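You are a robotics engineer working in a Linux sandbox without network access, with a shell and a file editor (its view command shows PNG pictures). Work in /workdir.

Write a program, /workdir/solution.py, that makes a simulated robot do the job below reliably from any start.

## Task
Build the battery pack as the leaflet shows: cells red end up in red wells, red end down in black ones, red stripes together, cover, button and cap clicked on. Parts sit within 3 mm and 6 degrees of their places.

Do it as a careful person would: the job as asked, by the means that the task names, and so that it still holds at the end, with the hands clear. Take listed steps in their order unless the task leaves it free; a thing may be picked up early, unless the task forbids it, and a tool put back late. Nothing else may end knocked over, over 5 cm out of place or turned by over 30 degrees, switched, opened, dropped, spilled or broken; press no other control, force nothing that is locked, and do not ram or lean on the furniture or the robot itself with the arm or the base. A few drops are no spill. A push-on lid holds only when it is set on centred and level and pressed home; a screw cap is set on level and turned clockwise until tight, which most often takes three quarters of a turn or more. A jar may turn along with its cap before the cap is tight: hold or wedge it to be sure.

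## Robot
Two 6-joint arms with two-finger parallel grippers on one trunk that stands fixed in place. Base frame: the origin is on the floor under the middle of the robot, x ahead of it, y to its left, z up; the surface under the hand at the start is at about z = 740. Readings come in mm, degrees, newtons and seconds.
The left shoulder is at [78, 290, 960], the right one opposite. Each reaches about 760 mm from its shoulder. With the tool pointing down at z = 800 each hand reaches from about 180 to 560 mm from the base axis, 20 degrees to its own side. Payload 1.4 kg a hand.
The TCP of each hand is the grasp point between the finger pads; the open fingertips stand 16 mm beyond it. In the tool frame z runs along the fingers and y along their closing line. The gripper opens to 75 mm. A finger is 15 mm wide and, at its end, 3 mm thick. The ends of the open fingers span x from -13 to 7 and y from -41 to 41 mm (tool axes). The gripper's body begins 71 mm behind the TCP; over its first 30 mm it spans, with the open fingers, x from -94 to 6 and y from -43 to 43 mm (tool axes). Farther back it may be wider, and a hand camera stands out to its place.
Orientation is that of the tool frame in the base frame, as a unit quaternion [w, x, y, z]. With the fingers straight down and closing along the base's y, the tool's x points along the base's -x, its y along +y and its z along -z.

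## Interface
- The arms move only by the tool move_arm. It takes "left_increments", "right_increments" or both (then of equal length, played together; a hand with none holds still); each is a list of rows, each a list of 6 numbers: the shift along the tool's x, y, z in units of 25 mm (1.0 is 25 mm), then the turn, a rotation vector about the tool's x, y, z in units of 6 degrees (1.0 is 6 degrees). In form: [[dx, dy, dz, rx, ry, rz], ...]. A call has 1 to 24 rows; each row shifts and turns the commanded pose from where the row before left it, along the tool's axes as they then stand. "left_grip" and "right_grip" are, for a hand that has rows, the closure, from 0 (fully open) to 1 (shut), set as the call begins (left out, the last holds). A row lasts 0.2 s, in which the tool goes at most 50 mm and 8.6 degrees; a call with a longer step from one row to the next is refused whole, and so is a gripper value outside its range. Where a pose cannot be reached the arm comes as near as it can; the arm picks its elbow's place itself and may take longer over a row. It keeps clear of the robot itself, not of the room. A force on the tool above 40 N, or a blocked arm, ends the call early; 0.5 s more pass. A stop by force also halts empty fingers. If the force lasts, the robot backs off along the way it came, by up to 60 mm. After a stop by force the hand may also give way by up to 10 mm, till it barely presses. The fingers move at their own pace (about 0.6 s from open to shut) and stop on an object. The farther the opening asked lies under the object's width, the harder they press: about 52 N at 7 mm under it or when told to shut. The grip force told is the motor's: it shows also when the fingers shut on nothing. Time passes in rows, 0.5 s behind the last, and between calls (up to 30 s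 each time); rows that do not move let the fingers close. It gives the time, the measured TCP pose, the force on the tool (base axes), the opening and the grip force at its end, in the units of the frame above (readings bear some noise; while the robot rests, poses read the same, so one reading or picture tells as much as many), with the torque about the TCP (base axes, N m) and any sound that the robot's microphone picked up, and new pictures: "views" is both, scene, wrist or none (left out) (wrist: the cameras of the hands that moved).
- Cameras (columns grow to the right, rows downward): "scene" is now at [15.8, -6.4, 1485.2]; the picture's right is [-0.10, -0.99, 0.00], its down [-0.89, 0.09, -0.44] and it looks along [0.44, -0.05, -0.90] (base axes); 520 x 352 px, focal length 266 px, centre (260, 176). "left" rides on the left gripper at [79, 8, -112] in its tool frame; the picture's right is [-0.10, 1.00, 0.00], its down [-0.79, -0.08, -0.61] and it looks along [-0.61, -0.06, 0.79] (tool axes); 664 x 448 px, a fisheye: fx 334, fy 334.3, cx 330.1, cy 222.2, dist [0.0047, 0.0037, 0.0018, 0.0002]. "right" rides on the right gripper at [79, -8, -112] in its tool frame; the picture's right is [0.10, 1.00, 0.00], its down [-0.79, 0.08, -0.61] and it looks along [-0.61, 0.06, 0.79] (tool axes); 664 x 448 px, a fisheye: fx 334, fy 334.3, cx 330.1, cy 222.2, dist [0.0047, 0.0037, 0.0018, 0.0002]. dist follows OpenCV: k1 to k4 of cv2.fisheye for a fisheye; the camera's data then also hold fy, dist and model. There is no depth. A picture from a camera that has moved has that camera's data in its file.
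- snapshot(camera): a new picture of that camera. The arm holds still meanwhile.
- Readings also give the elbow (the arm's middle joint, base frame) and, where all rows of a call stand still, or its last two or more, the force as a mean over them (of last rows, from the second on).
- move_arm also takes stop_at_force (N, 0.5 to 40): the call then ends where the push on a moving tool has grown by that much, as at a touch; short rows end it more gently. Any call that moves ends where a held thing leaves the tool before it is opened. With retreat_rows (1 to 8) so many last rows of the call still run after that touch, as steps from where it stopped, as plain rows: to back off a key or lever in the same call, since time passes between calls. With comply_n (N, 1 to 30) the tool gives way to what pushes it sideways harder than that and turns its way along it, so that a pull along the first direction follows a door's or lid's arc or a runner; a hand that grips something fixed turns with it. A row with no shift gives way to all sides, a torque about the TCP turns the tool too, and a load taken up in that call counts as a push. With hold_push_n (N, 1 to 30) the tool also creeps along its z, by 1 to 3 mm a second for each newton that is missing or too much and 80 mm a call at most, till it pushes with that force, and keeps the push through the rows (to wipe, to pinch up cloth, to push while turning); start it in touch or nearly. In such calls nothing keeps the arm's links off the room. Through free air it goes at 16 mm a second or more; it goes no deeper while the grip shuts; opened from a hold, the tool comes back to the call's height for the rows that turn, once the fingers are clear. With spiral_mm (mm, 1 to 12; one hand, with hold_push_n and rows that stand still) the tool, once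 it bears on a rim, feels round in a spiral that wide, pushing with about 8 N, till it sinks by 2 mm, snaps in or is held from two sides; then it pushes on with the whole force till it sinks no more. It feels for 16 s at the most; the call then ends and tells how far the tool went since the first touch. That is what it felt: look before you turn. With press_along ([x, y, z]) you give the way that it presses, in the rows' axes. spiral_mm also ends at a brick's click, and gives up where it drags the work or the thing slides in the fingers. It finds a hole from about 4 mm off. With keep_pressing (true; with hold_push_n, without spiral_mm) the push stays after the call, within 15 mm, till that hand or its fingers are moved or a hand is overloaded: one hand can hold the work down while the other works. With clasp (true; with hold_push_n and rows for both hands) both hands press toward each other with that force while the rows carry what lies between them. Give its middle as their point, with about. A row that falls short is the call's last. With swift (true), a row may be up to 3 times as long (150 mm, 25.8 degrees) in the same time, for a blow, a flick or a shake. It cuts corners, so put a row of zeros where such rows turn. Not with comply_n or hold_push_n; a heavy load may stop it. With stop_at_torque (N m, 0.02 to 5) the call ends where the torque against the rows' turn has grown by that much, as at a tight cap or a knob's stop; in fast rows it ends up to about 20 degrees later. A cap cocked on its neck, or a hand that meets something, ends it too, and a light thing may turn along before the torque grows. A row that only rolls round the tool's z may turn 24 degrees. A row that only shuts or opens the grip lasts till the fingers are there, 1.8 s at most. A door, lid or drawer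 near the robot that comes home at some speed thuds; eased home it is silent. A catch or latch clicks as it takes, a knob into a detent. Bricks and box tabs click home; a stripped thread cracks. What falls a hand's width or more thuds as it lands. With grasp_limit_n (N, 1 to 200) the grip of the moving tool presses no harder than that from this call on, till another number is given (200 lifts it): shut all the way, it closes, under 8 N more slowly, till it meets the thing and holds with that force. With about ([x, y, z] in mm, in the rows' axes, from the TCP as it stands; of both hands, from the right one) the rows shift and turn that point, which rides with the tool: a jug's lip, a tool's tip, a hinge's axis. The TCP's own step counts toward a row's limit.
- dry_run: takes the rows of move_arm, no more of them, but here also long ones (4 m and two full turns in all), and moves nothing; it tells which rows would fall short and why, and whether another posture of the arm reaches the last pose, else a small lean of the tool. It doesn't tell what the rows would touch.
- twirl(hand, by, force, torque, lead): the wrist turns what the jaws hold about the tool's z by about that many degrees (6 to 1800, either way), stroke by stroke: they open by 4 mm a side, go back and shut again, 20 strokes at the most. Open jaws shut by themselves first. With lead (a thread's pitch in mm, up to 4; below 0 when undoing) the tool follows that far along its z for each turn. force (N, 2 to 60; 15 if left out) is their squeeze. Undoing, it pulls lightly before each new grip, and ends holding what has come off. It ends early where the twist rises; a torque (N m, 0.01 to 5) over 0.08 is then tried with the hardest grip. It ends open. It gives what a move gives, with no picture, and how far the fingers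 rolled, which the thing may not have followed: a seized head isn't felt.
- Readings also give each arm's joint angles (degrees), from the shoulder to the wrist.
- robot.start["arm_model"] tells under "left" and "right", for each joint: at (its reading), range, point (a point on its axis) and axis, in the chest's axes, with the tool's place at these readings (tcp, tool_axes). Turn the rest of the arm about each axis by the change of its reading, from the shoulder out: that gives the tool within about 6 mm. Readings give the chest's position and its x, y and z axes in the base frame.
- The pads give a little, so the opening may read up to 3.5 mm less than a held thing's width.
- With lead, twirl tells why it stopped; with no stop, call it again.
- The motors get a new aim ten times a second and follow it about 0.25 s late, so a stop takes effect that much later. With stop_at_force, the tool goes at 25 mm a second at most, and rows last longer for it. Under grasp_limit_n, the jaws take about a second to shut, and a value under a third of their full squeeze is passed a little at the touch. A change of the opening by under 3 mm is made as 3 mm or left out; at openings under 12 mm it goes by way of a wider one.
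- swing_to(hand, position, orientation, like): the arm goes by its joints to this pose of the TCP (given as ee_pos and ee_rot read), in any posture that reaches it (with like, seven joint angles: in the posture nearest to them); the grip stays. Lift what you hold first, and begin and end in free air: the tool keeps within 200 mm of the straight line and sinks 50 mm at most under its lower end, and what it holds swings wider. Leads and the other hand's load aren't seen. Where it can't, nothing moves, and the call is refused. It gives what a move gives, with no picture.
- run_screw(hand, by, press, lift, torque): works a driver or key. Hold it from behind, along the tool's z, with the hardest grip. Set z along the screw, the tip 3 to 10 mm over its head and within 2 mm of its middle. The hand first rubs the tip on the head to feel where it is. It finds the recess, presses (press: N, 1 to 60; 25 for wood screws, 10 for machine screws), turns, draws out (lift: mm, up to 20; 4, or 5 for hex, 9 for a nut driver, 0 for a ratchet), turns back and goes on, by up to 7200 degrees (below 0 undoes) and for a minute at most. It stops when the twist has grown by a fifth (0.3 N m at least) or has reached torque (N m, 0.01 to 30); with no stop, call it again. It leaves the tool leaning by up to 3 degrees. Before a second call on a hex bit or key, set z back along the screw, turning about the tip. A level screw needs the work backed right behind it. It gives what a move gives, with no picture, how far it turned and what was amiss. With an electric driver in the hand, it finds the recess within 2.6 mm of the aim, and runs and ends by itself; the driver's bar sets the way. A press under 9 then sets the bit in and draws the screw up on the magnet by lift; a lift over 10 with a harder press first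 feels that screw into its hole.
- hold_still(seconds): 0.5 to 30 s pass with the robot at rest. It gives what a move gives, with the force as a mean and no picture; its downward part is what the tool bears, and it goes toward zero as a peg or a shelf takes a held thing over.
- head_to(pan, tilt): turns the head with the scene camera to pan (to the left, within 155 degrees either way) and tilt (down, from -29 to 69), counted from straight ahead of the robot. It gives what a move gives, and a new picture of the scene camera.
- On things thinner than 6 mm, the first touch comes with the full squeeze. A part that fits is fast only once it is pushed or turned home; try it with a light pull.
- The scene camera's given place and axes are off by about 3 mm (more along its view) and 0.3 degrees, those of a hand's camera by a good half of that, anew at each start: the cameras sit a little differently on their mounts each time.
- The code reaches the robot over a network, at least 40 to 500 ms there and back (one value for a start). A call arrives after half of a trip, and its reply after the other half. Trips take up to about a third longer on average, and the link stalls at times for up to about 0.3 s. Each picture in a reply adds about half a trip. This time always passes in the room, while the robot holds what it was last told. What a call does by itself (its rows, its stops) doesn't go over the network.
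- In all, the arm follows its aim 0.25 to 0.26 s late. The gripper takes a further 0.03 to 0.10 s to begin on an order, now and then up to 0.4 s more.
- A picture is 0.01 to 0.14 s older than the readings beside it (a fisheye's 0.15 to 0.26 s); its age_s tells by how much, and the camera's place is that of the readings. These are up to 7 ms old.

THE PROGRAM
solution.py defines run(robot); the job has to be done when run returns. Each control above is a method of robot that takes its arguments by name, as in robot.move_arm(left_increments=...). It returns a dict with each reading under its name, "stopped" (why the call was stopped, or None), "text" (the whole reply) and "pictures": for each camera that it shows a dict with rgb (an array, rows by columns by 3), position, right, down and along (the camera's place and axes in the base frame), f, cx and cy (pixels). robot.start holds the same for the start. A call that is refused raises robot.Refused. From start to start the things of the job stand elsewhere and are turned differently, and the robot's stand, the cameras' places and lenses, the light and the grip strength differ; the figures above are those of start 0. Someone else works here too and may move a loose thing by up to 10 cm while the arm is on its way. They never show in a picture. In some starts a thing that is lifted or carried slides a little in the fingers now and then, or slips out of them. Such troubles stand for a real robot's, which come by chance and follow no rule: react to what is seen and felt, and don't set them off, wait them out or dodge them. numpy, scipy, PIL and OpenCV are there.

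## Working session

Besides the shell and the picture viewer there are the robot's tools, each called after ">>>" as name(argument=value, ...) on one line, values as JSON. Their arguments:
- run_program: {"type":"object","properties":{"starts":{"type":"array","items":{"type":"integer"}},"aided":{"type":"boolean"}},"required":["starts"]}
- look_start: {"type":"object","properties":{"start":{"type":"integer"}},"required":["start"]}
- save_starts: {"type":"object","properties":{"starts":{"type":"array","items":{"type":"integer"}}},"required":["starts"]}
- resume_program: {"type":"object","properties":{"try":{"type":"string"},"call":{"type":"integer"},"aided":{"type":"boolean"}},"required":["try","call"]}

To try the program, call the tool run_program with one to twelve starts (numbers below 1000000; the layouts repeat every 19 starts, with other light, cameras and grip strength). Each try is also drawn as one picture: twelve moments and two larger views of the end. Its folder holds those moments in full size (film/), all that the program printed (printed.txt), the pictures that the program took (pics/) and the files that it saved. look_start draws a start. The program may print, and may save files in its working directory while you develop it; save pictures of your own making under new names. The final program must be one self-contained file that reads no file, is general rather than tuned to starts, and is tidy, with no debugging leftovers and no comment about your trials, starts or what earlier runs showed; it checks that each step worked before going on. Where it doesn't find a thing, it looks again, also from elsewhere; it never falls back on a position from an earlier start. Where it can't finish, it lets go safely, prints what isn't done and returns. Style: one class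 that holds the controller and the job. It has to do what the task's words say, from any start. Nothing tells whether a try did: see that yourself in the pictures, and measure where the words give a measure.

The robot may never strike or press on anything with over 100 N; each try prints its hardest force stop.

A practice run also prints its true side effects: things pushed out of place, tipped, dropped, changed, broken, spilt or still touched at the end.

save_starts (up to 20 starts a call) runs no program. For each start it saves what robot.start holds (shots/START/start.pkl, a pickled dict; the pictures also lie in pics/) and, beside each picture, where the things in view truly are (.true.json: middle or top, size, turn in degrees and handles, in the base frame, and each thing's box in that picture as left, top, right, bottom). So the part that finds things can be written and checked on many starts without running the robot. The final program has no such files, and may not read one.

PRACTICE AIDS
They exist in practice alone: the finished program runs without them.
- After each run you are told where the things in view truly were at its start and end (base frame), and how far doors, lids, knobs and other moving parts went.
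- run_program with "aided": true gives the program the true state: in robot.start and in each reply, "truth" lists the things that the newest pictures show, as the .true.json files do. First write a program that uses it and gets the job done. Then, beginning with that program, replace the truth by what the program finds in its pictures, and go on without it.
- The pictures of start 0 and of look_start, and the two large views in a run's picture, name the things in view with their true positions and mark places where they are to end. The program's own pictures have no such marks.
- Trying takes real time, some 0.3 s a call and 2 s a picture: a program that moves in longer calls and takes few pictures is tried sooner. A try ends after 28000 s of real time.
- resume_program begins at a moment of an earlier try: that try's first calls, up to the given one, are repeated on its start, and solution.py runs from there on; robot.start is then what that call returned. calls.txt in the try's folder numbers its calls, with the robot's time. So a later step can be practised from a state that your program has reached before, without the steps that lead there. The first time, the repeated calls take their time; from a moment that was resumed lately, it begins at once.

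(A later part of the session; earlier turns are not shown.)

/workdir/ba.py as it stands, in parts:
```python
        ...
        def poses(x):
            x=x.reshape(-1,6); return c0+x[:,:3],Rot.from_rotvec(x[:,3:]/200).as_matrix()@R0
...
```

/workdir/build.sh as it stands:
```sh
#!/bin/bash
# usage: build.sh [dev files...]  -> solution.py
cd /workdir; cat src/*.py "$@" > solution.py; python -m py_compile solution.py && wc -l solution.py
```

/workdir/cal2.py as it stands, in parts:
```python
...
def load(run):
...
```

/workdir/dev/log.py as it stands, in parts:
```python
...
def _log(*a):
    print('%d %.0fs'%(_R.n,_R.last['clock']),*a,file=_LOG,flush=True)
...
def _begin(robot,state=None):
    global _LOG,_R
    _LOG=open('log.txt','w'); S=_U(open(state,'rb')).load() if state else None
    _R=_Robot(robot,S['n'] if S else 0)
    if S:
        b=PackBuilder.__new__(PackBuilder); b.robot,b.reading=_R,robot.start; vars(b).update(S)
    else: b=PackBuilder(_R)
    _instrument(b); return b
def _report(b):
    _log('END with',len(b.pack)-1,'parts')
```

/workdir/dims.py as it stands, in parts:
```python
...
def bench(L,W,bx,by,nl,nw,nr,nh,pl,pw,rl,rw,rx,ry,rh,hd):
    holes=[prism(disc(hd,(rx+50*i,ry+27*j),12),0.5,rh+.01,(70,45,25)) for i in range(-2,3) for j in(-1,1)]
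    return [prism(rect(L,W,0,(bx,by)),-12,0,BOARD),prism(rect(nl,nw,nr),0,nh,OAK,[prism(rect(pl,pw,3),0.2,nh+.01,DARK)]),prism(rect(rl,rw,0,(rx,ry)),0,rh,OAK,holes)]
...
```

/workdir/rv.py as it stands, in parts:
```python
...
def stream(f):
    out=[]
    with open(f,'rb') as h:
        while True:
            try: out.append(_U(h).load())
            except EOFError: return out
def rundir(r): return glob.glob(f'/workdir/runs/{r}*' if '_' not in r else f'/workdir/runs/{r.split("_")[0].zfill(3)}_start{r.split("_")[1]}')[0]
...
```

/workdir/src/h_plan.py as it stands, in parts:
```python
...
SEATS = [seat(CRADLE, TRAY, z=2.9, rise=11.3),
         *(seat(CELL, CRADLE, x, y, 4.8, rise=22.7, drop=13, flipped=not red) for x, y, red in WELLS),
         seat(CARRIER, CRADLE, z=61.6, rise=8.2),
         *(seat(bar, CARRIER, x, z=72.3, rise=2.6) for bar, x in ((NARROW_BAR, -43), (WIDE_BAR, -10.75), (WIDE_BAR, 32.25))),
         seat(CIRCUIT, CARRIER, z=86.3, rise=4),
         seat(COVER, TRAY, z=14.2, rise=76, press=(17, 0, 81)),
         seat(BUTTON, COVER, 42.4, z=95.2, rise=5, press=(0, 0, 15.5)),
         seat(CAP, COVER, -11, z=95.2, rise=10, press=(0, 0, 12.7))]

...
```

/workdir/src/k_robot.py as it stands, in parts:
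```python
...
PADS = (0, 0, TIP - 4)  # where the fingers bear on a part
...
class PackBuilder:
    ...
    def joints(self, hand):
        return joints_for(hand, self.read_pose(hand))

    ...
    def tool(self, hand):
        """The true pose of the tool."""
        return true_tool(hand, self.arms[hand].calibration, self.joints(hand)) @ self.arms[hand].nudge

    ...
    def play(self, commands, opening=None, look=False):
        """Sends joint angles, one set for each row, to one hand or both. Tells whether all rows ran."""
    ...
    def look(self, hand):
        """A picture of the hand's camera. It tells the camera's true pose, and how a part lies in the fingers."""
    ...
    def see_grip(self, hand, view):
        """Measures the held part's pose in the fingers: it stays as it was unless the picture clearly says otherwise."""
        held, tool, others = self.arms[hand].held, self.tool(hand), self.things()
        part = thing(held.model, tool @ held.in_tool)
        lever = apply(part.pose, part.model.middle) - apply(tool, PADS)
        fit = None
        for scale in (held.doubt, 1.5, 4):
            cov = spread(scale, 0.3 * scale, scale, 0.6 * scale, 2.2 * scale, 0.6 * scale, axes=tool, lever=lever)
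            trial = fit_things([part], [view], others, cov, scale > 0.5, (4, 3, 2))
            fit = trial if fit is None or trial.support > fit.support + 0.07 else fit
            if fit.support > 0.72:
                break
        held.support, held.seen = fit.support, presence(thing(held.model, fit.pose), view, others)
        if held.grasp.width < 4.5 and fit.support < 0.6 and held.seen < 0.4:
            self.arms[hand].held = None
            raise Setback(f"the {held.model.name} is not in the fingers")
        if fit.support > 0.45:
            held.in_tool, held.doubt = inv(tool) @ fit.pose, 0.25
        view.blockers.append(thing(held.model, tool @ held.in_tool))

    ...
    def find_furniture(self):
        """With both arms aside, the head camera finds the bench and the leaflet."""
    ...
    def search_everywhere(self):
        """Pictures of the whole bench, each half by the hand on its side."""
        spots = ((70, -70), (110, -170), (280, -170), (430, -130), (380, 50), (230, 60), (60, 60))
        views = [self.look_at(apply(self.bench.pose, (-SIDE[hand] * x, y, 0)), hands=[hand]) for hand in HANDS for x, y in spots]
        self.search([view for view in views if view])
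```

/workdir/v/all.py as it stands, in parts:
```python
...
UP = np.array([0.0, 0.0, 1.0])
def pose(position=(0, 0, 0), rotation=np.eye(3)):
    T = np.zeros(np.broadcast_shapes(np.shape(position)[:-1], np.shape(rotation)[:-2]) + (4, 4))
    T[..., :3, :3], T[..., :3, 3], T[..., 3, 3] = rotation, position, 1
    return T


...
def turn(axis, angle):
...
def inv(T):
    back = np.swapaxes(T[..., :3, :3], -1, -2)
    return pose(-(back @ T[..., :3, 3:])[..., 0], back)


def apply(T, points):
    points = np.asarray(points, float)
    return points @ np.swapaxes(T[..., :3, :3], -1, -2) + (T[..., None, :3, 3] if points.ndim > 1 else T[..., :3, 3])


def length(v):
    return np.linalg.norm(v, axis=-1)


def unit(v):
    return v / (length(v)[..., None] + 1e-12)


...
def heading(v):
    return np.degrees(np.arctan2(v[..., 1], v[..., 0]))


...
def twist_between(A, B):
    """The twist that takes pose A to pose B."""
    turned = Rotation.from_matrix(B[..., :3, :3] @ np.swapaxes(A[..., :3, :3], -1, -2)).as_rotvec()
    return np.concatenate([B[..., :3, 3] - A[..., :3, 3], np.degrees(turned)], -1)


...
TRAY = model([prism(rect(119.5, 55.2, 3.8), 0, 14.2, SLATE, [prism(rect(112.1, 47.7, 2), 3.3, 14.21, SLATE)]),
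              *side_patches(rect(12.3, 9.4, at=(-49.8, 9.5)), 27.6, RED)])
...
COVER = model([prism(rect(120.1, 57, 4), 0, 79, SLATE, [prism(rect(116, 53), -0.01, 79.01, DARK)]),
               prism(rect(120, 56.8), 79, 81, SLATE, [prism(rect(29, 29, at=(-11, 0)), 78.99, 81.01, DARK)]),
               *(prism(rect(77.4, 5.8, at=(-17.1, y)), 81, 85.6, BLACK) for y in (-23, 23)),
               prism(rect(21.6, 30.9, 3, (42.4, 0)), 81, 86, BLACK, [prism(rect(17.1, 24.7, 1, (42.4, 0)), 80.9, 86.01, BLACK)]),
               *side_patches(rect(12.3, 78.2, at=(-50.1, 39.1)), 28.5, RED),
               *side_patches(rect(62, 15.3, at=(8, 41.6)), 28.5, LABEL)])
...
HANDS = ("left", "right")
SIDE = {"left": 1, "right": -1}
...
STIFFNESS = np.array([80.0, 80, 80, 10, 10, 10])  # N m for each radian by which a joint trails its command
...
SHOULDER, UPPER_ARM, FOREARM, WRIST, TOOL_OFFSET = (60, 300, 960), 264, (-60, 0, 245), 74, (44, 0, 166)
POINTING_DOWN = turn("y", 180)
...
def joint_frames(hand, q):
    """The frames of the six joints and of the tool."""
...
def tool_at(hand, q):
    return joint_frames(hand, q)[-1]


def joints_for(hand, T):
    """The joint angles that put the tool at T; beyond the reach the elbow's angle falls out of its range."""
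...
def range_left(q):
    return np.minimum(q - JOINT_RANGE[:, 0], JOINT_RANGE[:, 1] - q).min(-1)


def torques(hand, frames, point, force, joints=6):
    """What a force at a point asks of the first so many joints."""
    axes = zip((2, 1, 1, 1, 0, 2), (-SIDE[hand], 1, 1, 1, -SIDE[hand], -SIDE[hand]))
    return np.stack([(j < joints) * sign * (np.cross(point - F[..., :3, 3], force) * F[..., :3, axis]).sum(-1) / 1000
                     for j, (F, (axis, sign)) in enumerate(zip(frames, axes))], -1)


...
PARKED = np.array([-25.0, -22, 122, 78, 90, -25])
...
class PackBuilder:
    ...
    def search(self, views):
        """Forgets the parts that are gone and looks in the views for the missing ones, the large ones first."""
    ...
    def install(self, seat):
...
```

```bash
cd /workdir; sed -n '/== seat 0/,$p' runs/014_start1/log.txt | head -14 | cut -c1-200; echo; sed -n '/== seat 14/,$p' runs/014_start10/log.txt | sed 's/  */ /g' | cut -c1-150 | grep -v "^ *File\|\^\|~" | head -50; grep -B8 -A6 "did not get there" runs/014_start10/log.txt | sed 's/  */ /g' | cut -c1-150; python - <<'E'
from rv import *
for r in ('14_1',):
    P=stream(rundir(r)+'/plays.pkl')
    for p in P[17:24]: print(p['n'],p['hand'],p['q0'],'->',p['rows'][-1],p['q1'],len(p['rows']))
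E
```

```text
19 55s == seat 0 cradle
19 55s TAKE cradle left grasp 7 w 48 skew 0 seats True cost 3.8 [-334.5 -193.4   -6.4]
26 96s   TRAVEL FAILED left
26 96s SETBACK the arm did not get there
26 96s TAKE cradle left grasp 34 w 48 skew 0 seats True cost 4.0 [-334.5 -193.4   -6.4]
32 102s   TRAVEL FAILED left
32 102s SETBACK the arm did not get there
32 102s TAKE cradle left grasp 22 w 48 skew 0 seats True cost 4.8 [-334.5 -193.4   -6.4]
38 109s   TRAVEL FAILED left
38 109s SETBACK the arm did not get there
38 109s TAKE cradle left grasp 35 w 48 skew 0 seats True cost 4.9 [-334.5 -193.4   -6.4]
44 115s   TRAVEL FAILED left
44 115s SETBACK the arm did not get there
44 115s TAKE cradle left grasp 36 w 48 skew 0 seats True cost 5.8 [-334.5 -193.4   -6.4]

202 521s == seat 14 wide bus bar
202 521s TAKE wide bus bar right grasp 0 w 1.2 skew 0 seats False cost 18.0 [127.7 120.6 -2.9]
203 527s look r 0.77/333 jump [-2.3 0. 0.9] 
203 527s refit bar 0.80/177/1.00 [ 1.2 -1.4 0.1 -1.3 -0.4 -1.8] 
204 530s glide miss [ 0.4 -0. 0.4] F [-1 -1 1]
204 530s look r 0.71/204 jump [-0.6 -0.7 0.4] 
204 530s refit bar 0.79/178/1.00 [ 0.2 -0.4 0.1 -0.1 0.1 0.4] 
205 531s glide miss [0.4 1.3 0.1] F [ 0 -1 -1]
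206 532s jaws 0.0 -> 0.4, 50 N
207 534s glide miss [ 0.3 -0.5 -0.3] F [2 2 0]
207 534s look r 0.81/156 jump [-0.4 -0.2 -1.1] held 0.81/1.00 [ 0.4 0.3 1.4 -0.1 0.4 0.4]
207 534s SET DOWN [ -24.4 -135.4 0. ] [0. 0. 1.]
213 542s TRAVEL FAILED right
213 542s SETBACK the arm did not get there
213 542s SET DOWN [95.6 80.6 0. ] [0. 0. 1.]
214 546s look r 0.69/355 jump [0.3 1. 3. ] held 0.84/1.00 [0.4 0.3 1.2 0. 0.7 0.4]
215 548s glide miss [1.2 0.9 3.2] F [-1 -1 2]
217 550s jaws 15.2 -> 15.6, 0 N
218 553s glide miss [-0.3 -1. -1.5] F [1 1 0]
218 553s look r 0.77/411 jump [-0.6 -0.6 -0.2] 
218 553s refit bar 0.93/187/1.00 [-0.5 -0.9 0.5 0.6 -0.9 -0.5] 
218 553s TAKE wide bus bar left grasp 7 w 1.2 skew 0 seats True cost 7.1 [96.4 80.2 0.5]
220 562s look l 0.76/505 jump [-0.4 1. -0.3] 
220 562s refit bar 0.83/199/1.00 [ 0. 0.6 -0.1 -0.1 0.3 0.3] 
221 564s glide miss [-1.2 -1.5 -1.6] F [ 6 -5 0]
221 564s look l 0.74/431 jump [-0.4 -0.4 0.1] 
221 564s refit bar 0.82/180/1.00 [ 0. -0.2 0. 0. -0. 0. ] 
222 566s glide miss [-0.8 0.8 -1.6] F [-2 1 2]
223 567s jaws 0.0 -> 0.8, 50 N
224 569s glide miss [-0.2 0.8 -0.7] F [-1 0 -1]
224 569s look l 0.75/449 jump [-0.9 -1.4 -0.4] held 0.86/0.99 [-1.7 -0.1 -1. -0.6 1. 0.1]
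224 569s INSERT 14
226 576s look l 0.87/330 jump [ 0.5 -1.8 0.4] held 0.87/0.90 [-1.5 -0.4 -1.7 -0.4 1.5 -0. ]
226 576s refit CARRIER 0.53/240/0.83 [-0.1 -0.2 -0.1 -0. 0. -0. ] 
227 578s glide miss [-0. 0.7 6.4] F [ 1 -1 3]
227 578s look l 0.89/306 jump [-1.7 -1. 0.2] held 0.85/0.91 [-1.2 -0.5 -2.3 -0.3 2.1 -0.1]
227 578s refit CARRIER 0.56/238/0.84 [-0.1 -0.1 -0. -0. -0. -0.1] 
228 580s glide miss [-1.7 -1. 13.7] F [0 0 8]
228 580s look l 0.79/337 jump [0.3 1.2 0.6] held 0.86/0.88 [-0.8 -0.5 -2.8 -0.2 2.7 -0.2]
228 580s lower False height 13.7 off [-0.3 -1.5]
229 584s push 5 N moved [-2.4 1.5 -8.1 0.3 1.2 -0.3] F [-1 1 0]
230 585s glide miss [1. 0.2 0.8] F [ 2 -1 -1]
231 586s glide miss [-1.2 0.8 -0.8] F [0 0 0]
231 586s look l 0.86/358 jump [ 1.6 1.6 -0.7] held 0.80/0.87 [-0.6 -0.6 -3.3 -0.2 3.1 -0.3]
231 586s refit CARRIER 0.55/276/0.81 [ 0.1 -0.3 0. -0. 0. 0.2] 
232 589s glide miss [0.1 2.3 8.5] F [ 1 -2 6]
232 589s look l 0.88/343 jump [0.2 0.3 0.7] held 0.82/0.82 [-0.2 -0.7 -4. -0.1 3.3 -0.1]
232 589s lower False height 6.8 off [-3.1 0.1]
233 592s push 5 N moved [-1.7 0. -2.2 0. 0.2 -0. ] F [ 3 -2 1]
234 593s glide miss [-0.6 2.5 -0.6] F [ 4 -3 -1]
204 530s look r 0.71/204 jump [-0.6 -0.7 0.4] 
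204 530s refit bar 0.79/178/1.00 [ 0.2 -0.4 0.1 -0.1 0.1 0.4] 
205 531s glide miss [0.4 1.3 0.1] F [ 0 -1 -1]
206 532s jaws 0.0 -> 0.4, 50 N
207 534s glide miss [ 0.3 -0.5 -0.3] F [2 2 0]
207 534s look r 0.81/156 jump [-0.4 -0.2 -1.1] held 0.81/1.00 [ 0.4 0.3 1.4 -0.1 0.4 0.4]
207 534s SET DOWN [ -24.4 -135.4 0. ] [0. 0. 1.]
213 542s TRAVEL FAILED right
213 542s SETBACK the arm did not get there
213 542s SET DOWN [95.6 80.6 0. ] [0. 0. 1.]
214 546s look r 0.69/355 jump [0.3 1. 3. ] held 0.84/1.00 [0.4 0.3 1.2 0. 0.7 0.4]
215 548s glide miss [1.2 0.9 3.2] F [-1 -1 2]
217 550s jaws 15.2 -> 15.6, 0 N
218 553s glide miss [-0.3 -1. -1.5] F [1 1 0]
218 553s look r 0.77/411 jump [-0.6 -0.6 -0.2] 
20 right [37.8 46.  52.3 74.9 93.9 19. ] -> [-25.2 -22.4 122.3  78.3  89.8 -25.2] [-25.  -22.4 122.2  77.9  90.2 -25. ] 15
21 left [-25.1 -22.1 122.1  78.1  90.  -25.3] -> [-58.9 -18.7 161.   33.3  74.7  30. ] [-36.3 -20.6 134.7  63.5  85.   -7.1] 14
23 left [-36.4 -20.6 134.7  63.5  85.   -7.1] -> [-58.9 -18.7 161.   33.3  74.7  30. ] [-36.4 -20.7 134.7  63.4  84.9  -7.1] 10
25 left [-36.3 -20.6 134.7  63.4  85.   -7. ] -> [-58.9 -18.7 161.   33.3  74.7  30. ] [-36.5 -20.6 134.7  63.3  84.9  -6.8] 10
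27 left [-36.4 -20.6 134.7  63.3  84.9  -6.8] -> [-62.9 -12.9 157.4  32.1  74.2  26. ] [-36.5 -20.5 134.7  63.2  84.9  -6.9] 10
29 left [-36.4 -20.7 134.8  63.2  85.   -6.9] -> [-62.9 -12.9 157.4  32.1  74.2  26. ] [-36.5 -20.6 134.8  63.1  85.   -6.6] 10
31 left [-36.4 -20.6 134.8  63.1  85.   -6.6] -> [-62.9 -12.9 157.4  32.1  74.2  26. ] [-36.4 -20.6 134.8  63.   84.9  -6.6] 10
```

```bash
cd /workdir; python - <<'E'
from rv import *
P=stream(rundir('14_10')+'/plays.pkl')
for p in P:
    if 207<p['n']<214: T=tool_at(p['hand'],p['q1']); print(p['n'],p['hand'],p['q0'],'->',p['rows'][-1],p['q1'],len(p['rows']),T[:3,3],T[:3,0],T[:3,2],tool_at(p['hand'],p['rows'][-1])[:3,3])
print(tool_at('left',PARKED)[:3]); print(pickle.load(open('shots/0/start.pkl','rb'))['arm_model']['left'])
print([k for k in pickle.load(open('shots/0/start.pkl','rb'))])
E
python rv.py 14_10 226 227 228 228r 232 232r
```

```text
208 right [32.  57.7 60.2 44.2 99.3 31.1] -> [ 69.3  28.7 126.  -23.4  96.8   8. ] [ 69.   19.8 122.6 -11.3  96.5   7.7] 17 [236.5 123.3 860.6] [-0.4 -0.5 -0.8] [ 0.4  0.7 -0.7] [234.5 122.6 804.9]
210 right [ 69.   19.8 122.7 -11.3  96.6   7.7] -> [ 69.2  28.7 126.  -23.4  96.4   7.9] [ 68.9  20.  122.7 -11.4  96.4   7.7] 4 [236.8 122.7 859. ] [-0.4 -0.6 -0.8] [ 0.4  0.7 -0.7] [234.  122.9 804.8]
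212 right [ 68.9  20.  122.7 -11.4  96.4   7.6] -> [ 69.3  28.7 126.  -23.4  96.8   8. ] [ 68.9  20.  122.7 -11.4  96.4   7.6] 4 [237.1 122.6 859. ] [-0.4 -0.6 -0.8] [ 0.4  0.7 -0.7] [234.5 122.6 804.9]
[[ -1.   -0.    0.  180.2]
 [  0.    1.    0.  376.6]
 [ -0.    0.   -1.  980.1]]
{'at': [28.73, 11.76, 0.0, 94.61, 73.8, 89.73, 28.66], 'range': [[-148.0, 173.0], [-88.0, 118.0], [0.0, 0.0], [2.0, 175.0], [-88.0, 88.0], [2.0, 178.0], [-118.0, 118.0]], 'point': [[60.0, 300.0, -40.9], [77.5, 290.4, 0.0], [77.5, 290.4, 0.0], [124.7, 264.5, 258.5], [345.7, 143.4, 247.0], [380.1, 124.5, 172.9], [345.3, 143.4, 137.7]], 'axis': [[0.0, 0.0, -1.0], [0.4806, 0.8769, 0.0], [0.0, 0.0, 0.0], [0.4806, 0.8769, 0.0], [0.4806, 0.8769, 0.0], [0.8769, -0.4806, -0.0029], [0.0048, 0.0028, 1.0]], 'slides': [False, False, False, False, False, False, False], 'tcp': [300.7, 143.1, 6.9], 'tool_axes': [[-1.0, 0.0011, 0.0048], [0.0011, 1.0, -0.0028], [-0.0048, -0.0028, -1.0]]}
['stopped', 'text', 'clock', 'left_ee_pos', 'left_ee_rot', 'left_ft_force', 'left_moment', 'left_width', 'left_finger_force', 'left_joint angles', 'left_elbow', 'right_ee_pos', 'right_ee_rot', 'right_ft_force', 'right_moment', 'right_width', 'right_finger_force', 'right_joint angles', 'right_elbow', 'chest position', 'chest axes', 'head pan, tilt', 'pictures', 'arm_model']
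```

View /workdir/v/a.png

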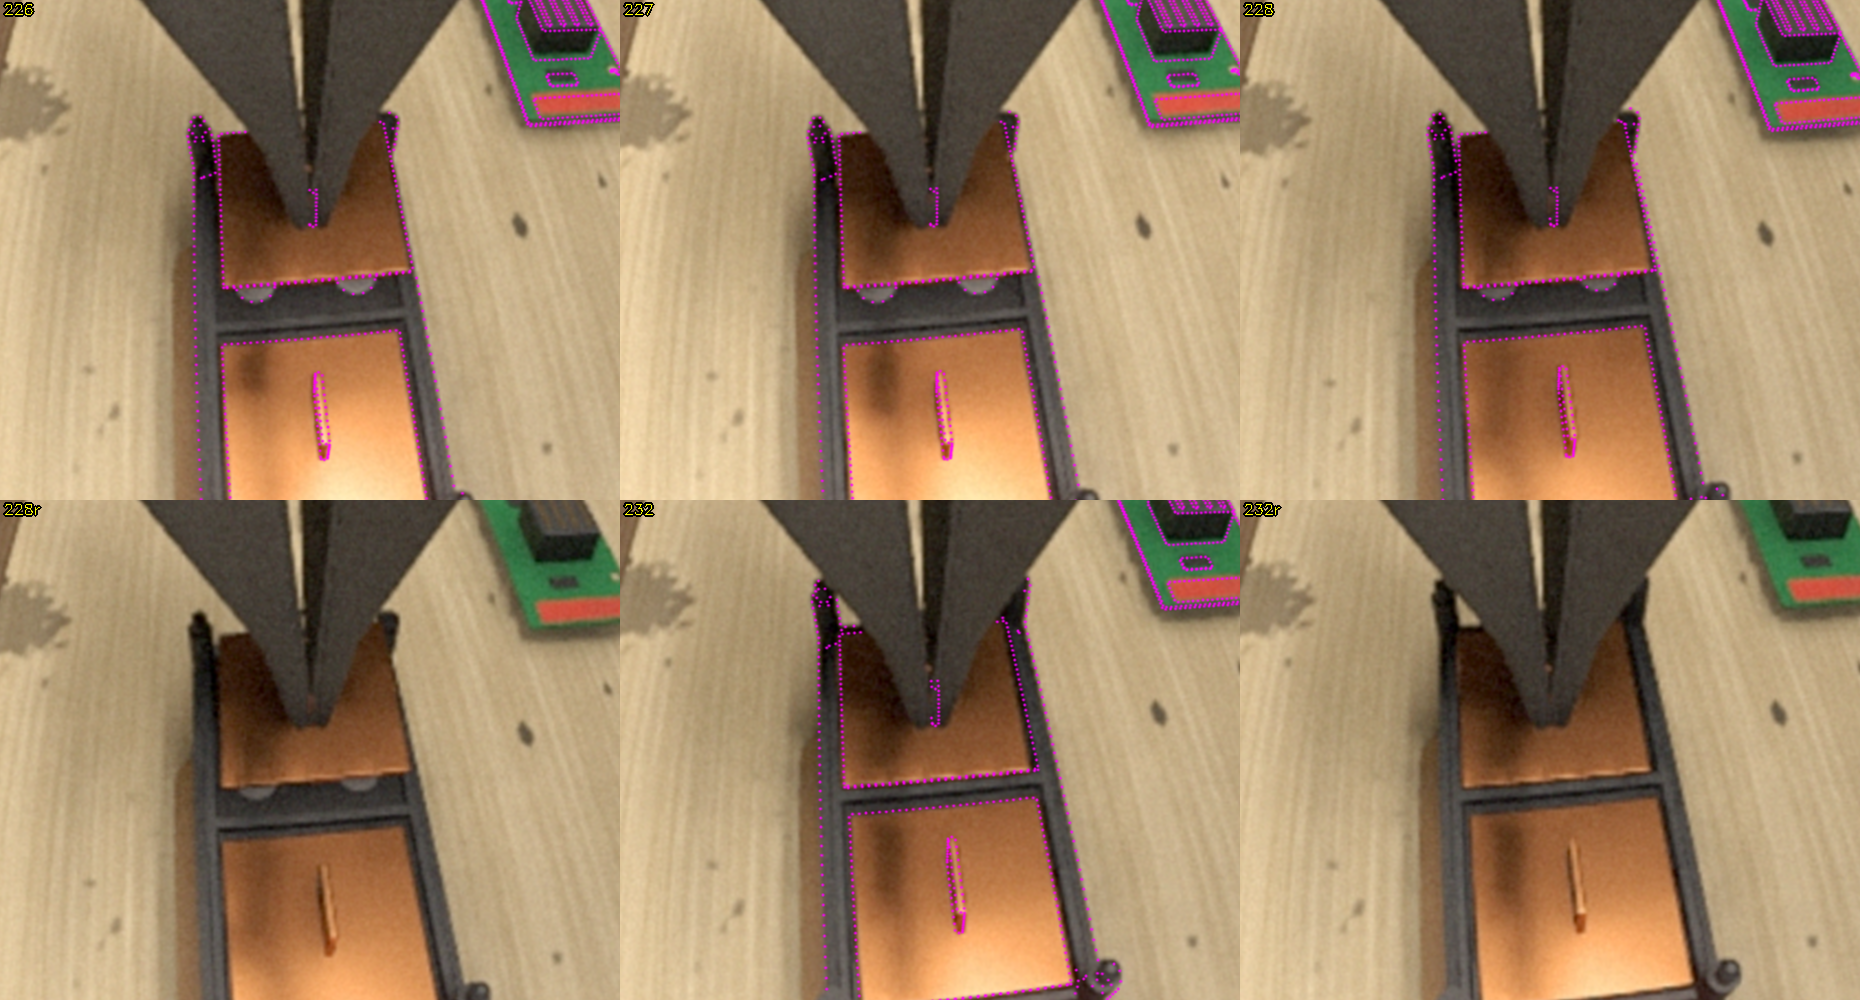

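```bash
cd /workdir
cat > dev/snap.py <<'E'
def run(robot):
    b=_begin(robot); T=open('texts.txt','w')
    try:
        b.find_furniture()
        rng=np.random.default_rng(int(abs(robot.start['left_ee_pos'][0])*10)); out=[]
        for i in range(130):
            hand=HANDS[i%2]; s=SIDE[hand]
            while True:
                p=np.array([rng.uniform(300,380),s*rng.uniform(-180,520),rng.uniform(750,900)])
                out_h=heading(p-np.multiply(SHOULDER,(1,s,1)))
                A=pose(p)@turn('z',out_h+rng.uniform(-100,100))@turn('y',-rng.uniform(-35,55))@turn('x',rng.normal()*10)@POINTING_DOWN
                way=unit(np.array([-1,rng.normal()*.3,0])); poses=pose(np.outer(np.arange(22)*11,way))@A
                if (range_left(joints_for(hand,poses[:14]))>1).all(): break
            q0,q1=b.joints(hand),joints_for(hand,A); mid=tool_at(hand,np.array([q0+(0,25,-25,0,0,0),(q0+q1)/2+(0,0,-15,0,0,0)]))
            seq=[b.arms[hand].command,*mid,*poses]
            rows=[(twist_between(np.eye(4),inv(a)@c)/np.repeat([25,6],3)).tolist() for a,c in zip(seq,seq[1:])]
            try: r=robot.dry_run(**{hand+'_increments':rows}); txt=r['text']
            except robot.Refused as e: txt='REFUSED %s'%e
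            out.append((hand,np.array(seq[1:]),txt))
        _pk.dump(out,open('dry.pkl','wb'))
        b.search_everywhere(); b.focus=b.bench.pose[:3,3]
        push=b.push
        def slow(hand,forces,look=False):
            if length(forces).max()<29: return push(hand,forces,look)
            q=b.joints(hand); frames=joint_frames(hand,q); T0=b.tool(hand)
            for F in (6,12,18,24,30,34,3):
                f=-np.outer([F]*3,UP) if F>3 else -np.outer([25,15,3],UP)
                b.play({hand:q+np.degrees(torques(hand,frames,apply(frames[-1],PADS),f)/STIFFNESS)},look=True)
                r=b.reading; print(_R.n,F,r['text'],file=T,flush=True); b.look(hand)
                _log('   press',F,'F',r[hand+'_ft_force'],twist_between(T0,b.tool(hand)),[k for k in r if 'left' not in k and 'right' not in k])
                if r['stopped']: break
            b.play({hand:q[None]},look=True)
        b.push=slow
        for seat in SEATS[16:]: b.install(seat)
    except Exception: _log(_tb.format_exc()); print(_tb.format_exc()[-300:])
    _report(b)
E
python - <<'E'
s=open('src/h_plan.py').read()
s=s.replace("seat(COVER, TRAY, z=14.2, rise=76,","seat(COVER, TRAY, z=15.2, rise=76,").replace("z=95.2, rise=5","z=97.2, rise=5").replace("z=95.2, rise=10","z=96.7, rise=10")
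open('src/h_plan.py','w').write(s)
s=open('src/k_robot.py').read()
s=s.replace('''        fit = None
        for scale in (held.doubt, 1.5, 4):''','''        fit = None
        for scale in (held.doubt, 1.5, 4):''').replace("inv(tool) @ fit.pose, 0.25","inv(tool) @ fit.pose, 0.08")
open('src/k_robot.py','w').write(s)
E
./build.sh dev/log.py dev/snap.py
```

```text
1845 solution.py
```

>>> run_program(starts=[0,5,3,2], aided=true)

```text
start 0: the program ran to its end; ended at 196 s after 173 calls; force stops 0; side effects: pack cover is still touched; picture: runs/015_start0/film.png
truly, at the start (base frame, mm): cell cradle middle [415.0, 82.0, 764.0], turned -69.0 degrees; lithium cell middle [243.0, 83.0, 784.0], turned -112.0 degrees; lithium cell middle [338.0, 84.0, 784.0], turned -90.0 degrees; lithium cell middle [284.0, 134.0, 784.0], turned -90.0 degrees; lithium cell middle [338.0, 134.0, 784.0], turned -90.0 degrees; lithium cell middle [284.0, 184.0, 784.0], turned -90.0 degrees; lithium cell middle [338.0, 184.0, 784.0], turned -90.0 degrees; lithium cell middle [284.0, 234.0, 784.0], turned -90.0 degrees; lithium cell middle [392.0, 232.0, 784.0], turned 177.0 degrees; lithium cell middle [279.0, 322.0, 784.0], turned -103.0 degrees; lithium cell middle [338.0, 284.0, 784.0], turned -90.0 degrees; contact carrier middle [368.0, -423.0, 767.0], turned 94.0 degrees; narrow bus bar middle [454.0, -124.0, 759.0], turned -172.0 degrees; wide bus bar middle [529.0, -396.0, 747.0], turned -144.0 degrees; wide bus bar middle [359.0, -297.0, 759.0], turned -54.0 degrees; circuit board middle [271.0, -221.0, 770.0], turned -90.0 degrees
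truly, at the end (base frame, mm): cell cradle middle [415.0, 82.0, 764.0], turned -69.0 degrees; lithium cell middle [243.0, 83.0, 784.0], turned -112.0 degrees; lithium cell middle [338.0, 84.0, 784.0], turned -90.0 degrees; lithium cell middle [284.0, 134.0, 784.0], turned -90.0 degrees; lithium cell middle [338.0, 134.0, 784.0], turned -90.0 degrees; lithium cell middle [284.0, 184.0, 784.0], turned -90.0 degrees; lithium cell middle [338.0, 184.0, 784.0], turned -90.0 degrees; lithium cell middle [284.0, 234.0, 784.0], turned -90.0 degrees; lithium cell middle [392.0, 232.0, 784.0], turned 177.0 degrees; lithium cell middle [279.0, 322.0, 784.0], turned -103.0 degrees; lithium cell middle [338.0, 284.0, 784.0], turned -90.0 degrees; contact carrier middle [368.0, -423.0, 767.0], turned 94.0 degrees; narrow bus bar middle [454.0, -124.0, 759.0], turned -172.0 degrees; wide bus bar middle [529.0, -396.0, 747.0], turned -144.0 degrees; wide bus bar middle [359.0, -297.0, 759.0], turned -54.0 degrees; circuit board middle [271.0, -221.0, 770.0], turned -90.0 degrees
the cover is not where it was
orces).max()<29: return push(hand,forces,look)
                                       ~~~~^^^^^^^^^^^^^^^^^^
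  File "solution.py", line 1759, in g
    if after: after(r,c,*a,**k)
              ~~~~~^^^^^^^^^^^^
TypeError: _instrument.<locals>.<lambda>() takes 4 positional arguments but 5 were given

start 5: the program ran to its end; ended at 106 s after 158 calls; force stops 0; side effects: pack cover is still touched; picture: runs/015_start5/film.png
truly, at the start (base frame, mm): cell cradle middle [552.0, 181.0, 764.0], turned 119.0 degrees; lithium cell middle [384.0, 184.0, 784.0], turned -90.0 degrees; lithium cell middle [438.0, 184.0, 784.0], turned -90.0 degrees; lithium cell middle [384.0, 234.0, 784.0], turned -90.0 degrees; lithium cell middle [470.0, 231.0, 784.0], turned -98.0 degrees; lithium cell middle [335.0, 274.0, 784.0], turned 59.0 degrees; lithium cell middle [438.0, 284.0, 784.0], turned -90.0 degrees; lithium cell middle [384.0, 334.0, 784.0], turned -90.0 degrees; lithium cell middle [438.0, 334.0, 784.0], turned -90.0 degrees; lithium cell middle [360.0, 432.0, 784.0], turned 14.0 degrees; lithium cell middle [438.0, 384.0, 784.0], turned -90.0 degrees; contact carrier middle [486.0, -125.0, 767.0], turned 23.0 degrees; narrow bus bar middle [337.0, -352.0, 759.0], turned -115.0 degrees; wide bus bar middle [333.0, -236.0, 759.0], turned -88.0 degrees; wide bus bar middle [331.0, -294.0, 759.0], turned -52.0 degrees; circuit board middle [371.0, -121.0, 770.0], turned -90.0 degrees
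truly, at the end (base frame, mm): cell cradle middle [552.0, 181.0, 764.0], turned 119.0 degrees; lithium cell middle [384.0, 184.0, 784.0], turned -90.0 degrees; lithium cell middle [438.0, 184.0, 784.0], turned -90.0 degrees; lithium cell middle [384.0, 234.0, 784.0], turned -90.0 degrees; lithium cell middle [470.0, 231.0, 784.0], turned -98.0 degrees; lithium cell middle [335.0, 274.0, 784.0], turned 59.0 degrees; lithium cell middle [438.0, 284.0, 784.0], turned -90.0 degrees; lithium cell middle [384.0, 334.0, 784.0], turned -90.0 degrees; lithium cell middle [438.0, 334.0, 784.0], turned -90.0 degrees; lithium cell middle [360.0, 432.0, 784.0], turned 14.0 degrees; lithium cell middle [438.0, 384.0, 784.0], turned -90.0 degrees; contact carrier middle [486.0, -125.0, 767.0], turned 23.0 degrees; narrow bus bar middle [337.0, -352.0, 759.0], turned -115.0 degrees; wide bus bar middle [333.0, -236.0, 759.0], turned -88.0 degrees; wide bus bar middle [331.0, -294.0, 759.0], turned -52.0 degrees; circuit board middle [371.0, -121.0, 770.0], turned -90.0 degrees
orces).max()<29: return push(hand,forces,look)
                                       ~~~~^^^^^^^^^^^^^^^^^^
  File "solution.py", line 1759, in g
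    if after: after(r,c,*a,**k)
              ~~~~~^^^^^^^^^^^^
TypeError: _instrument.<locals>.<lambda>() takes 4 positional arguments but 5 were given

start 3: the program ran to its end; ended at 139 s after 172 calls; force stops 0; side effects: pack cover is still touched; picture: runs/015_start3/film.png
truly, at the start (base frame, mm): cell cradle middle [509.0, 109.0, 764.0], turned -17.0 degrees; lithium cell middle [334.0, 134.0, 784.0], turned -90.0 degrees; lithium cell middle [388.0, 134.0, 784.0], turned -90.0 degrees; lithium cell middle [334.0, 184.0, 784.0], turned -90.0 degrees; lithium cell middle [449.0, 202.0, 784.0], turned 136.0 degrees; lithium cell middle [334.0, 234.0, 784.0], turned -90.0 degrees; lithium cell middle [388.0, 234.0, 784.0], turned -90.0 degrees; lithium cell middle [334.0, 284.0, 784.0], turned -90.0 degrees; lithium cell middle [388.0, 284.0, 784.0], turned -90.0 degrees; lithium cell middle [329.0, 362.0, 784.0], turned 84.0 degrees; lithium cell middle [388.0, 334.0, 784.0], turned -90.0 degrees; contact carrier middle [515.0, -218.0, 767.0], turned -13.0 degrees; narrow bus bar middle [480.0, -137.0, 759.0], turned 127.0 degrees; wide bus bar middle [313.0, -331.0, 759.0], turned -74.0 degrees; wide bus bar middle [479.0, -396.0, 759.0], turned 20.0 degrees; circuit board middle [321.0, -171.0, 770.0], turned -90.0 degrees
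truly, at the end (base frame, mm): cell cradle middle [509.0, 109.0, 764.0], turned -17.0 degrees; lithium cell middle [334.0, 134.0, 784.0], turned -90.0 degrees; lithium cell middle [388.0, 134.0, 784.0], turned -90.0 degrees; lithium cell middle [334.0, 184.0, 784.0], turned -90.0 degrees; lithium cell middle [449.0, 202.0, 784.0], turned 136.0 degrees; lithium cell middle [334.0, 234.0, 784.0], turned -90.0 degrees; lithium cell middle [388.0, 234.0, 784.0], turned -90.0 degrees; lithium cell middle [334.0, 284.0, 784.0], turned -90.0 degrees; lithium cell middle [388.0, 284.0, 784.0], turned -90.0 degrees; lithium cell middle [329.0, 362.0, 784.0], turned 84.0 degrees; lithium cell middle [388.0, 334.0, 784.0], turned -90.0 degrees; contact carrier middle [515.0, -218.0, 767.0], turned -13.0 degrees; narrow bus bar middle [480.0, -137.0, 759.0], turned 127.0 degrees; wide bus bar middle [313.0, -331.0, 759.0], turned -74.0 degrees; wide bus bar middle [479.0, -396.0, 759.0], turned 20.0 degrees; circuit board middle [321.0, -171.0, 770.0], turned -90.0 degrees
orces).max()<29: return push(hand,forces,look)
                                       ~~~~^^^^^^^^^^^^^^^^^^
  File "solution.py", line 1759, in g
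    if after: after(r,c,*a,**k)
              ~~~~~^^^^^^^^^^^^
TypeError: _instrument.<locals>.<lambda>() takes 4 positional arguments but 5 were given

start 2: the program ran to its end; ended at 124 s after 158 calls; force stops 0; side effects: pack cover is still touched; picture: runs/015_start2/film.png
truly, at the start (base frame, mm): cell cradle middle [562.0, 344.0, 764.0], turned 127.0 degrees; lithium cell middle [434.0, 234.0, 784.0], turned -90.0 degrees; lithium cell middle [488.0, 234.0, 784.0], turned -90.0 degrees; lithium cell middle [434.0, 284.0, 784.0], turned -90.0 degrees; lithium cell middle [488.0, 284.0, 784.0], turned -90.0 degrees; lithium cell middle [434.0, 334.0, 784.0], turned -90.0 degrees; lithium cell middle [488.0, 334.0, 784.0], turned -90.0 degrees; lithium cell middle [434.0, 384.0, 784.0], turned -90.0 degrees; lithium cell middle [488.0, 384.0, 784.0], turned -90.0 degrees; lithium cell middle [366.0, 507.0, 772.0], turned 150.0 degrees; lithium cell middle [488.0, 434.0, 784.0], turned -90.0 degrees; contact carrier middle [620.0, 21.0, 767.0], turned 78.0 degrees; narrow bus bar middle [544.0, -134.0, 759.0], turned 138.0 degrees; wide bus bar middle [598.0, -77.0, 759.0], turned 65.0 degrees; wide bus bar middle [476.0, -171.0, 759.0], turned -114.0 degrees; circuit board middle [421.0, -71.0, 770.0], turned -90.0 degrees
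truly, at the end (base frame, mm): cell cradle middle [562.0, 344.0, 764.0], turned 127.0 degrees; lithium cell middle [434.0, 234.0, 784.0], turned -90.0 degrees; lithium cell middle [488.0, 234.0, 784.0], turned -90.0 degrees; lithium cell middle [434.0, 284.0, 784.0], turned -90.0 degrees; lithium cell middle [488.0, 284.0, 784.0], turned -90.0 degrees; lithium cell middle [434.0, 334.0, 784.0], turned -90.0 degrees; lithium cell middle [488.0, 334.0, 784.0], turned -90.0 degrees; lithium cell middle [434.0, 384.0, 784.0], turned -90.0 degrees; lithium cell middle [488.0, 384.0, 784.0], turned -90.0 degrees; lithium cell middle [366.0, 507.0, 772.0], turned 150.0 degrees; lithium cell middle [488.0, 434.0, 784.0], turned -90.0 degrees; contact carrier middle [620.0, 21.0, 767.0], turned 78.0 degrees; narrow bus bar middle [544.0, -134.0, 759.0], turned 138.0 degrees; wide bus bar middle [598.0, -77.0, 759.0], turned 65.0 degrees; wide bus bar middle [476.0, -171.0, 759.0], turned -114.0 degrees; circuit board middle [421.0, -71.0, 770.0], turned -90.0 degrees
orces).max()<29: return push(hand,forces,look)
                                       ~~~~^^^^^^^^^^^^^^^^^^
  File "solution.py", line 1759, in g
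    if after: after(r,c,*a,**k)
              ~~~~~^^^^^^^^^^^^
TypeError: _instrument.<locals>.<lambda>() takes 4 positional arguments but 5 were given
```

```bash
cd /workdir; cat > lg.sh <<'E'
#!/bin/bash
# lg.sh RUN START [from-seat] : main events
f=$(ls -d runs/$(printf %03d $1)_start$2)/log.txt
sed -n "/== seat ${3:-0} /,\$p" $f | grep -E "TAKE|lower|push|press|SOUND|SETB|STOP|SET D|search|NOT|FAIL|END|Error|jaws 0" | cut -c1-170 | sed 's/  */ /g'
E
chmod +x lg.sh; for s in 0 5 3 2; do echo "-- $s"; ./lg.sh 15 $s 16 | grep -v Error; done; python - <<'E'
import pickle,collections,re
D=pickle.load(open('runs/015_start0/dry.pkl','rb'))
for h,P,t in D[:5]: print(h,t[:700]); print()
E
```

```text
-- 0
19 94s TAKE cover right grasp 7 w 57 skew 0 seats True cost 1.4 [314.7 65.2 0.5]
20 128s refit COVER 0.09/737/nan [-1.6 -0.5 0.1 0.3 -0.1 4.4] NOT SHOWN
20 128s SETBACK the cover is not where it was
22 135s search: missing [] cpu 2
22 135s TAKE cover right grasp 7 w 57 skew 0 seats True cost 1.3 [261.8 40.6 -0.5]
26 148s jaws 0.0 -> 56.4, 52 N
34 173s lower True height 2.1 off [-0.7 1.3]
35 176s press 6 F [-0.5, -2.0, 4.6] [ 0.3 0.2 -0.1 -0.2 0.2 -0.2] ['stopped', 'text', 'clock', 'chest position', 'chest axes', 'head pan, tilt', 'truth', 'pictures']
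36 178s press 12 F [0.7, 0.1, 11.7] [ 0.2 0.1 -0.3 -0. 0.1 -0.2] ['stopped', 'text', 'clock', 'chest position', 'chest axes', 'head pan, tilt', 'truth', 'pictures']
37 181s press 18 F [-0.4, 0.8, 16.6] [ 0.3 -0.1 -0.5 0. 0.2 -0.2] ['stopped', 'text', 'clock', 'chest position', 'chest axes', 'head pan, tilt', 'truth', 'pictures'
38 184s press 24 F [-1.6, -0.4, 21.7] [ 0.3 -0.4 -1.6 -0. 0.3 -0.2] ['stopped', 'text', 'clock', 'chest position', 'chest axes', 'head pan, tilt', 'heard', 'truth', 
39 186s press 30 F [-0.3, 0.3, 27.4] [-0. -0.2 -1.4 -0.1 0.2 -0.2] ['stopped', 'text', 'clock', 'chest position', 'chest axes', 'head pan, tilt', 'truth', 'pictures'
40 189s press 34 F [-0.4, 0.1, 29.5] [ -4.4 -1.2 -10.3 -0.2 1.3 -0.2] ['stopped', 'text', 'clock', 'chest position', 'chest axes', 'head pan, tilt', 'truth', 'pic
41 192s press 3 F [-2.6, -1.6, 0.5] [-0.2 -0.6 -1. -0.2 0.2 -0.1] ['stopped', 'text', 'clock', 'chest position', 'chest axes', 'head pan, tilt', 'truth', 'pictures']
 self.push(hand, np.zeros((1, 3)))
 if length(forces).max()<29: return push(hand,forces,look)
43 196s END with 0 parts
-- 5
19 55s TAKE cover right grasp 96 w 34.5 skew 0 seats False cost 13.3 [225.5 66.6 28.7]
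23 94s jaws 0.0 -> 33.6, 57 N
24 96s SET DOWN [ -42.1 -117.1 0. ] [0. 0. 1.]
 self.push(hand, np.zeros((1, 3)))
 if length(forces).max()<29: return push(hand,forces,look)
28 106s END with 0 parts
-- 3
19 62s TAKE cover right grasp 110 w 14 skew 0 seats True cost 4.1 [382.7 180.1 21.7]
23 100s jaws 0.0 -> 13.2, 56 N
25 108s refit TRAY 0.00/0/0.94 [0. 0. 0. 0. 0. 0.] NOT SHOWN
31 122s lower True height 0.7 off [ 0.8 -0.6]
32 124s press 6 F [2.6, 1.1, 5.2] [-0.2 -0.5 -0. 0.1 -0.1 -0. ] ['stopped', 'text', 'clock', 'chest position', 'chest axes', 'head pan, tilt', 'truth', 'pictures']
33 126s press 12 F [3.7, 1.5, 11.2] [-0.2 -0.7 -0.3 0.3 -0.4 -0.1] ['stopped', 'text', 'clock', 'chest position', 'chest axes', 'head pan, tilt', 'truth', 'pictures']
34 127s press 18 F [2.1, 0.3, 17.3] [ 0. -1.2 -0.5 0.3 -0.4 -0.1] ['stopped', 'text', 'clock', 'chest position', 'chest axes', 'head pan, tilt', 'truth', 'pictures']
35 129s press 24 F [0.3, 0.6, 22.7] [-0. -1. -0.4 0.2 -0.4 -0.1] ['stopped', 'text', 'clock', 'chest position', 'chest axes', 'head pan, tilt', 'truth', 'pictures']
36 131s press 30 F [2.7, 1.3, 26.7] [ -4.1 -4.6 -11.6 -1.1 0.9 -0.1] ['stopped', 'text', 'clock', 'chest position', 'chest axes', 'head pan, tilt', 'truth', 'pict
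37 133s STOPPED move_arm stopped in row 4 (right hand): the arm was blocked; the commanded pose is now the measured one clock: 132.8
39 134s press 34 F [-2.5, -1.7, -0.1] [ 0.5 -0.5 -0.1 0.5 -0.4 -0.1] ['stopped', 'text', 'clock', 'chest position', 'chest axes', 'head pan, tilt', 'stops so far', 't
40 136s press 3 F [-1.1, -0.9, 1.3] [ 0.6 0.2 -0.1 0.1 -0.1 -0.1] ['stopped', 'text', 'clock', 'chest position', 'chest axes', 'head pan, tilt', 'stops so far', 'tru
 self.push(hand, np.zeros((1, 3)))
 if length(forces).max()<29: return push(hand,forces,look)
42 139s END with 0 parts
-- 2
19 69s TAKE cover right grasp 116 w 2 skew 0 seats False cost 21.1 [288.5 125.5 26.9]
23 108s jaws 0.0 -> 2.3, 55 N
24 110s SET DOWN [ 67.1 -95.6 60. ] [-1. 0. 0.]
 self.push(hand, np.zeros((1, 3)))
 if length(forces).max()<29: return push(hand,forces,look)
28 124s END with 0 parts
left left hand would fall short: row 12, 13, 14, 15, 16, 17, 18, 19, 20, 21, 22, 23, 24 (row 12: the arm would meet the robot's body; short by 6.0 mm and 0.0 degrees; no clear posture reaches the last pose from here)

right right hand would fall short: row 20, 21, 22, 23, 24 (row 20: the arm would meet the robot's body; short by 11.0 mm and 0.0 degrees; no clear posture reaches the last pose from here; it does with the tool turned by [-11.0, 7.0, 8.0] degrees about the base axes)

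left left hand would fall short: row 7, 8, 9, 10, 11, 12, 13, 14, 15, 16, 17, 18, 19, 20, 21, 22, 23, 24 (row 7: the arm would meet the robot's body; short by 11.0 mm and 0.0 degrees; no clear posture reaches the last pose from here)

right right hand would fall short: row 15, 16, 17, 18, 19, 20, 21, 22, 23, 24 (row 15: the arm would meet the robot's body; short by 8.0 mm and 0.0 degrees; no clear posture reaches the last pose from here)

left left hand would fall short: row 14, 15, 16, 17, 18, 19, 20, 21, 22, 23, 24 (row 14: the arm would meet the robot's body; short by 9.0 mm and 0.0 degrees; no clear posture reaches the last pose from here)
```

```bash
cd /workdir; grep -i -E "heard|^[0-9]+ [0-9]+ |stop" runs/015_start0/texts.txt runs/015_start3/texts.txt | cut -c1-250; grep -E "^(3[4-9]|4[0-2]) .*look" runs/015_start0/log.txt runs/015_start3/log.txt | sed 's/  */ /g' | cut -d: -f2; python - <<'E'
import pickle,collections,re
C=collections.Counter()
for s in (0,5,3,2):
    for h,P,t in pickle.load(open(f'runs/015_start{s}/dry.pkl','rb')):
        m=re.search(r'\(row (\d+): ([^;]*);',t); C[m.group(2) if m else t[:50]]+=1
print(C)
E
SC=1 C=3 python rv.py 15_3 23 24 25 31 35 36
```

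```text
runs/015_start0/texts.txt:35 6 clock: 175.6
runs/015_start0/texts.txt:36 12 clock: 178.2
runs/015_start0/texts.txt:37 18 clock: 180.8
runs/015_start0/texts.txt:38 24 clock: 183.5
runs/015_start0/texts.txt:heard: snap
runs/015_start0/texts.txt:39 30 clock: 186.1
runs/015_start0/texts.txt:40 34 clock: 188.9
runs/015_start0/texts.txt:41 3 clock: 191.5
runs/015_start3/texts.txt:32 6 clock: 123.6
runs/015_start3/texts.txt:33 12 clock: 125.5
runs/015_start3/texts.txt:34 18 clock: 127.4
runs/015_start3/texts.txt:35 24 clock: 129.2
runs/015_start3/texts.txt:36 30 clock: 131.3
runs/015_start3/texts.txt:38 34 clock: 133.6
runs/015_start3/texts.txt:stops so far: 1
runs/015_start3/texts.txt:40 3 clock: 136.1
runs/015_start3/texts.txt:stops so far: 1
34 173s look r 0.76/183 jump [ 0.2 -0. 0.1] held 0.59/0.78 [ 0.5 -0.2 -1.4 0.3 -0.1 0.1]
35 176s look r 0.76/186 jump [ 0.4 -0.3 0.8] held 0.57/0.74 [ 0.6 -0.2 -1.4 0.3 -0.1 0.1]
36 178s look r 0.77/184 jump [ 0.4 -0.1 0.5] held 0.57/0.73 [ 0.6 -0.2 -1.4 0.3 -0.1 0.1]
37 181s look r 0.76/184 jump [ 0.6 -0.1 0.8] held 0.60/0.83 [ 0.6 -0.2 -1.4 0.3 -0.1 0.1]
38 184s look r 0.73/184 jump [ 0.5 -0.7 0.7] held 0.57/0.70 [ 0.6 -0.2 -1.4 0.3 -0.1 0.1]
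39 186s look r 0.83/163 jump [1.6 1.2 2.3] held 0.59/0.77 [ 0.6 -0.2 -1.4 0.3 -0. 0.1]
40 189s look r 0.49/221 jump [-3. -0. -4.7] held 0.58/0.75 [ 0.6 -0.2 -1.4 0.3 -0. 0.1]
41 192s look r 0.88/159 jump [-0.5 0.4 -0.3] held 0.59/0.76 [ 0.6 -0.2 -1.4 0.3 -0. 0.1]
42 194s look r 0.86/163 jump [-0.2 -0. -0.3] held 0.57/0.72 [ 0.6 -0.2 -1.4 0.3 -0. 0.1]
34 127s look r 0.92/186 jump [0.8 0.9 1. ] held 0.75/0.93 [-3. -1.9 1.7 1.5 -2. -0.8]
35 129s look r 0.92/183 jump [2.5 0.7 3. ] held 0.72/0.92 [-2.9 -1.8 1.6 1.4 -2. -0.8]
36 131s look r 0.31/257 jump [-3.2 -1.9 -5.7] held 0.74/0.94 [-2.9 -1.8 1.5 1.4 -2. -0.7]
39 134s look r 0.93/184 jump [-0.7 -0.8 -0.2] held 0.74/0.94 [-2.8 -1.7 1.4 1.3 -2. -0.7]
40 136s look r 0.92/196 jump [ 0.4 -0. 0.3] held 0.74/0.94 [-2.8 -1.7 1.4 1.3 -2. -0.7]
41 138s look r 0.92/195 jump [-0.4 -0.2 -0.4] held 0.74/0.94 [-2.9 -1.6 1.4 1.3 -2. -0.7]
Counter({"the arm would meet the robot's body": 452, 'every row is in reach': 60, 'joint 6 at its end (1 is at the shoulder)': 7, 'joint 4, 6 at its end (1 is at the shoulder)': 1})Traceback (most recent call last):
  File "/workdir/rv.py", line 25, in <module>
    n=int(a.rstrip('r')); v,things=get(d,L,n); hand=v.blockers[:3]; held=v.blockers[3:]; v.blockers=hand
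                                   ~~~^^^^^^^
  File "/workdir/rv.py", line 17, in get
    l=L[n]; v=l['view']; files=[f for f in sorted(glob.glob(d+'/pics/*.png'),key=lambda f:int(f.split('/')[-1].split('_')[0])) if 'scene' not in f and '/000_' not in f]; k=sorted(L).index(n)
      ~^^^
KeyError: 23
```

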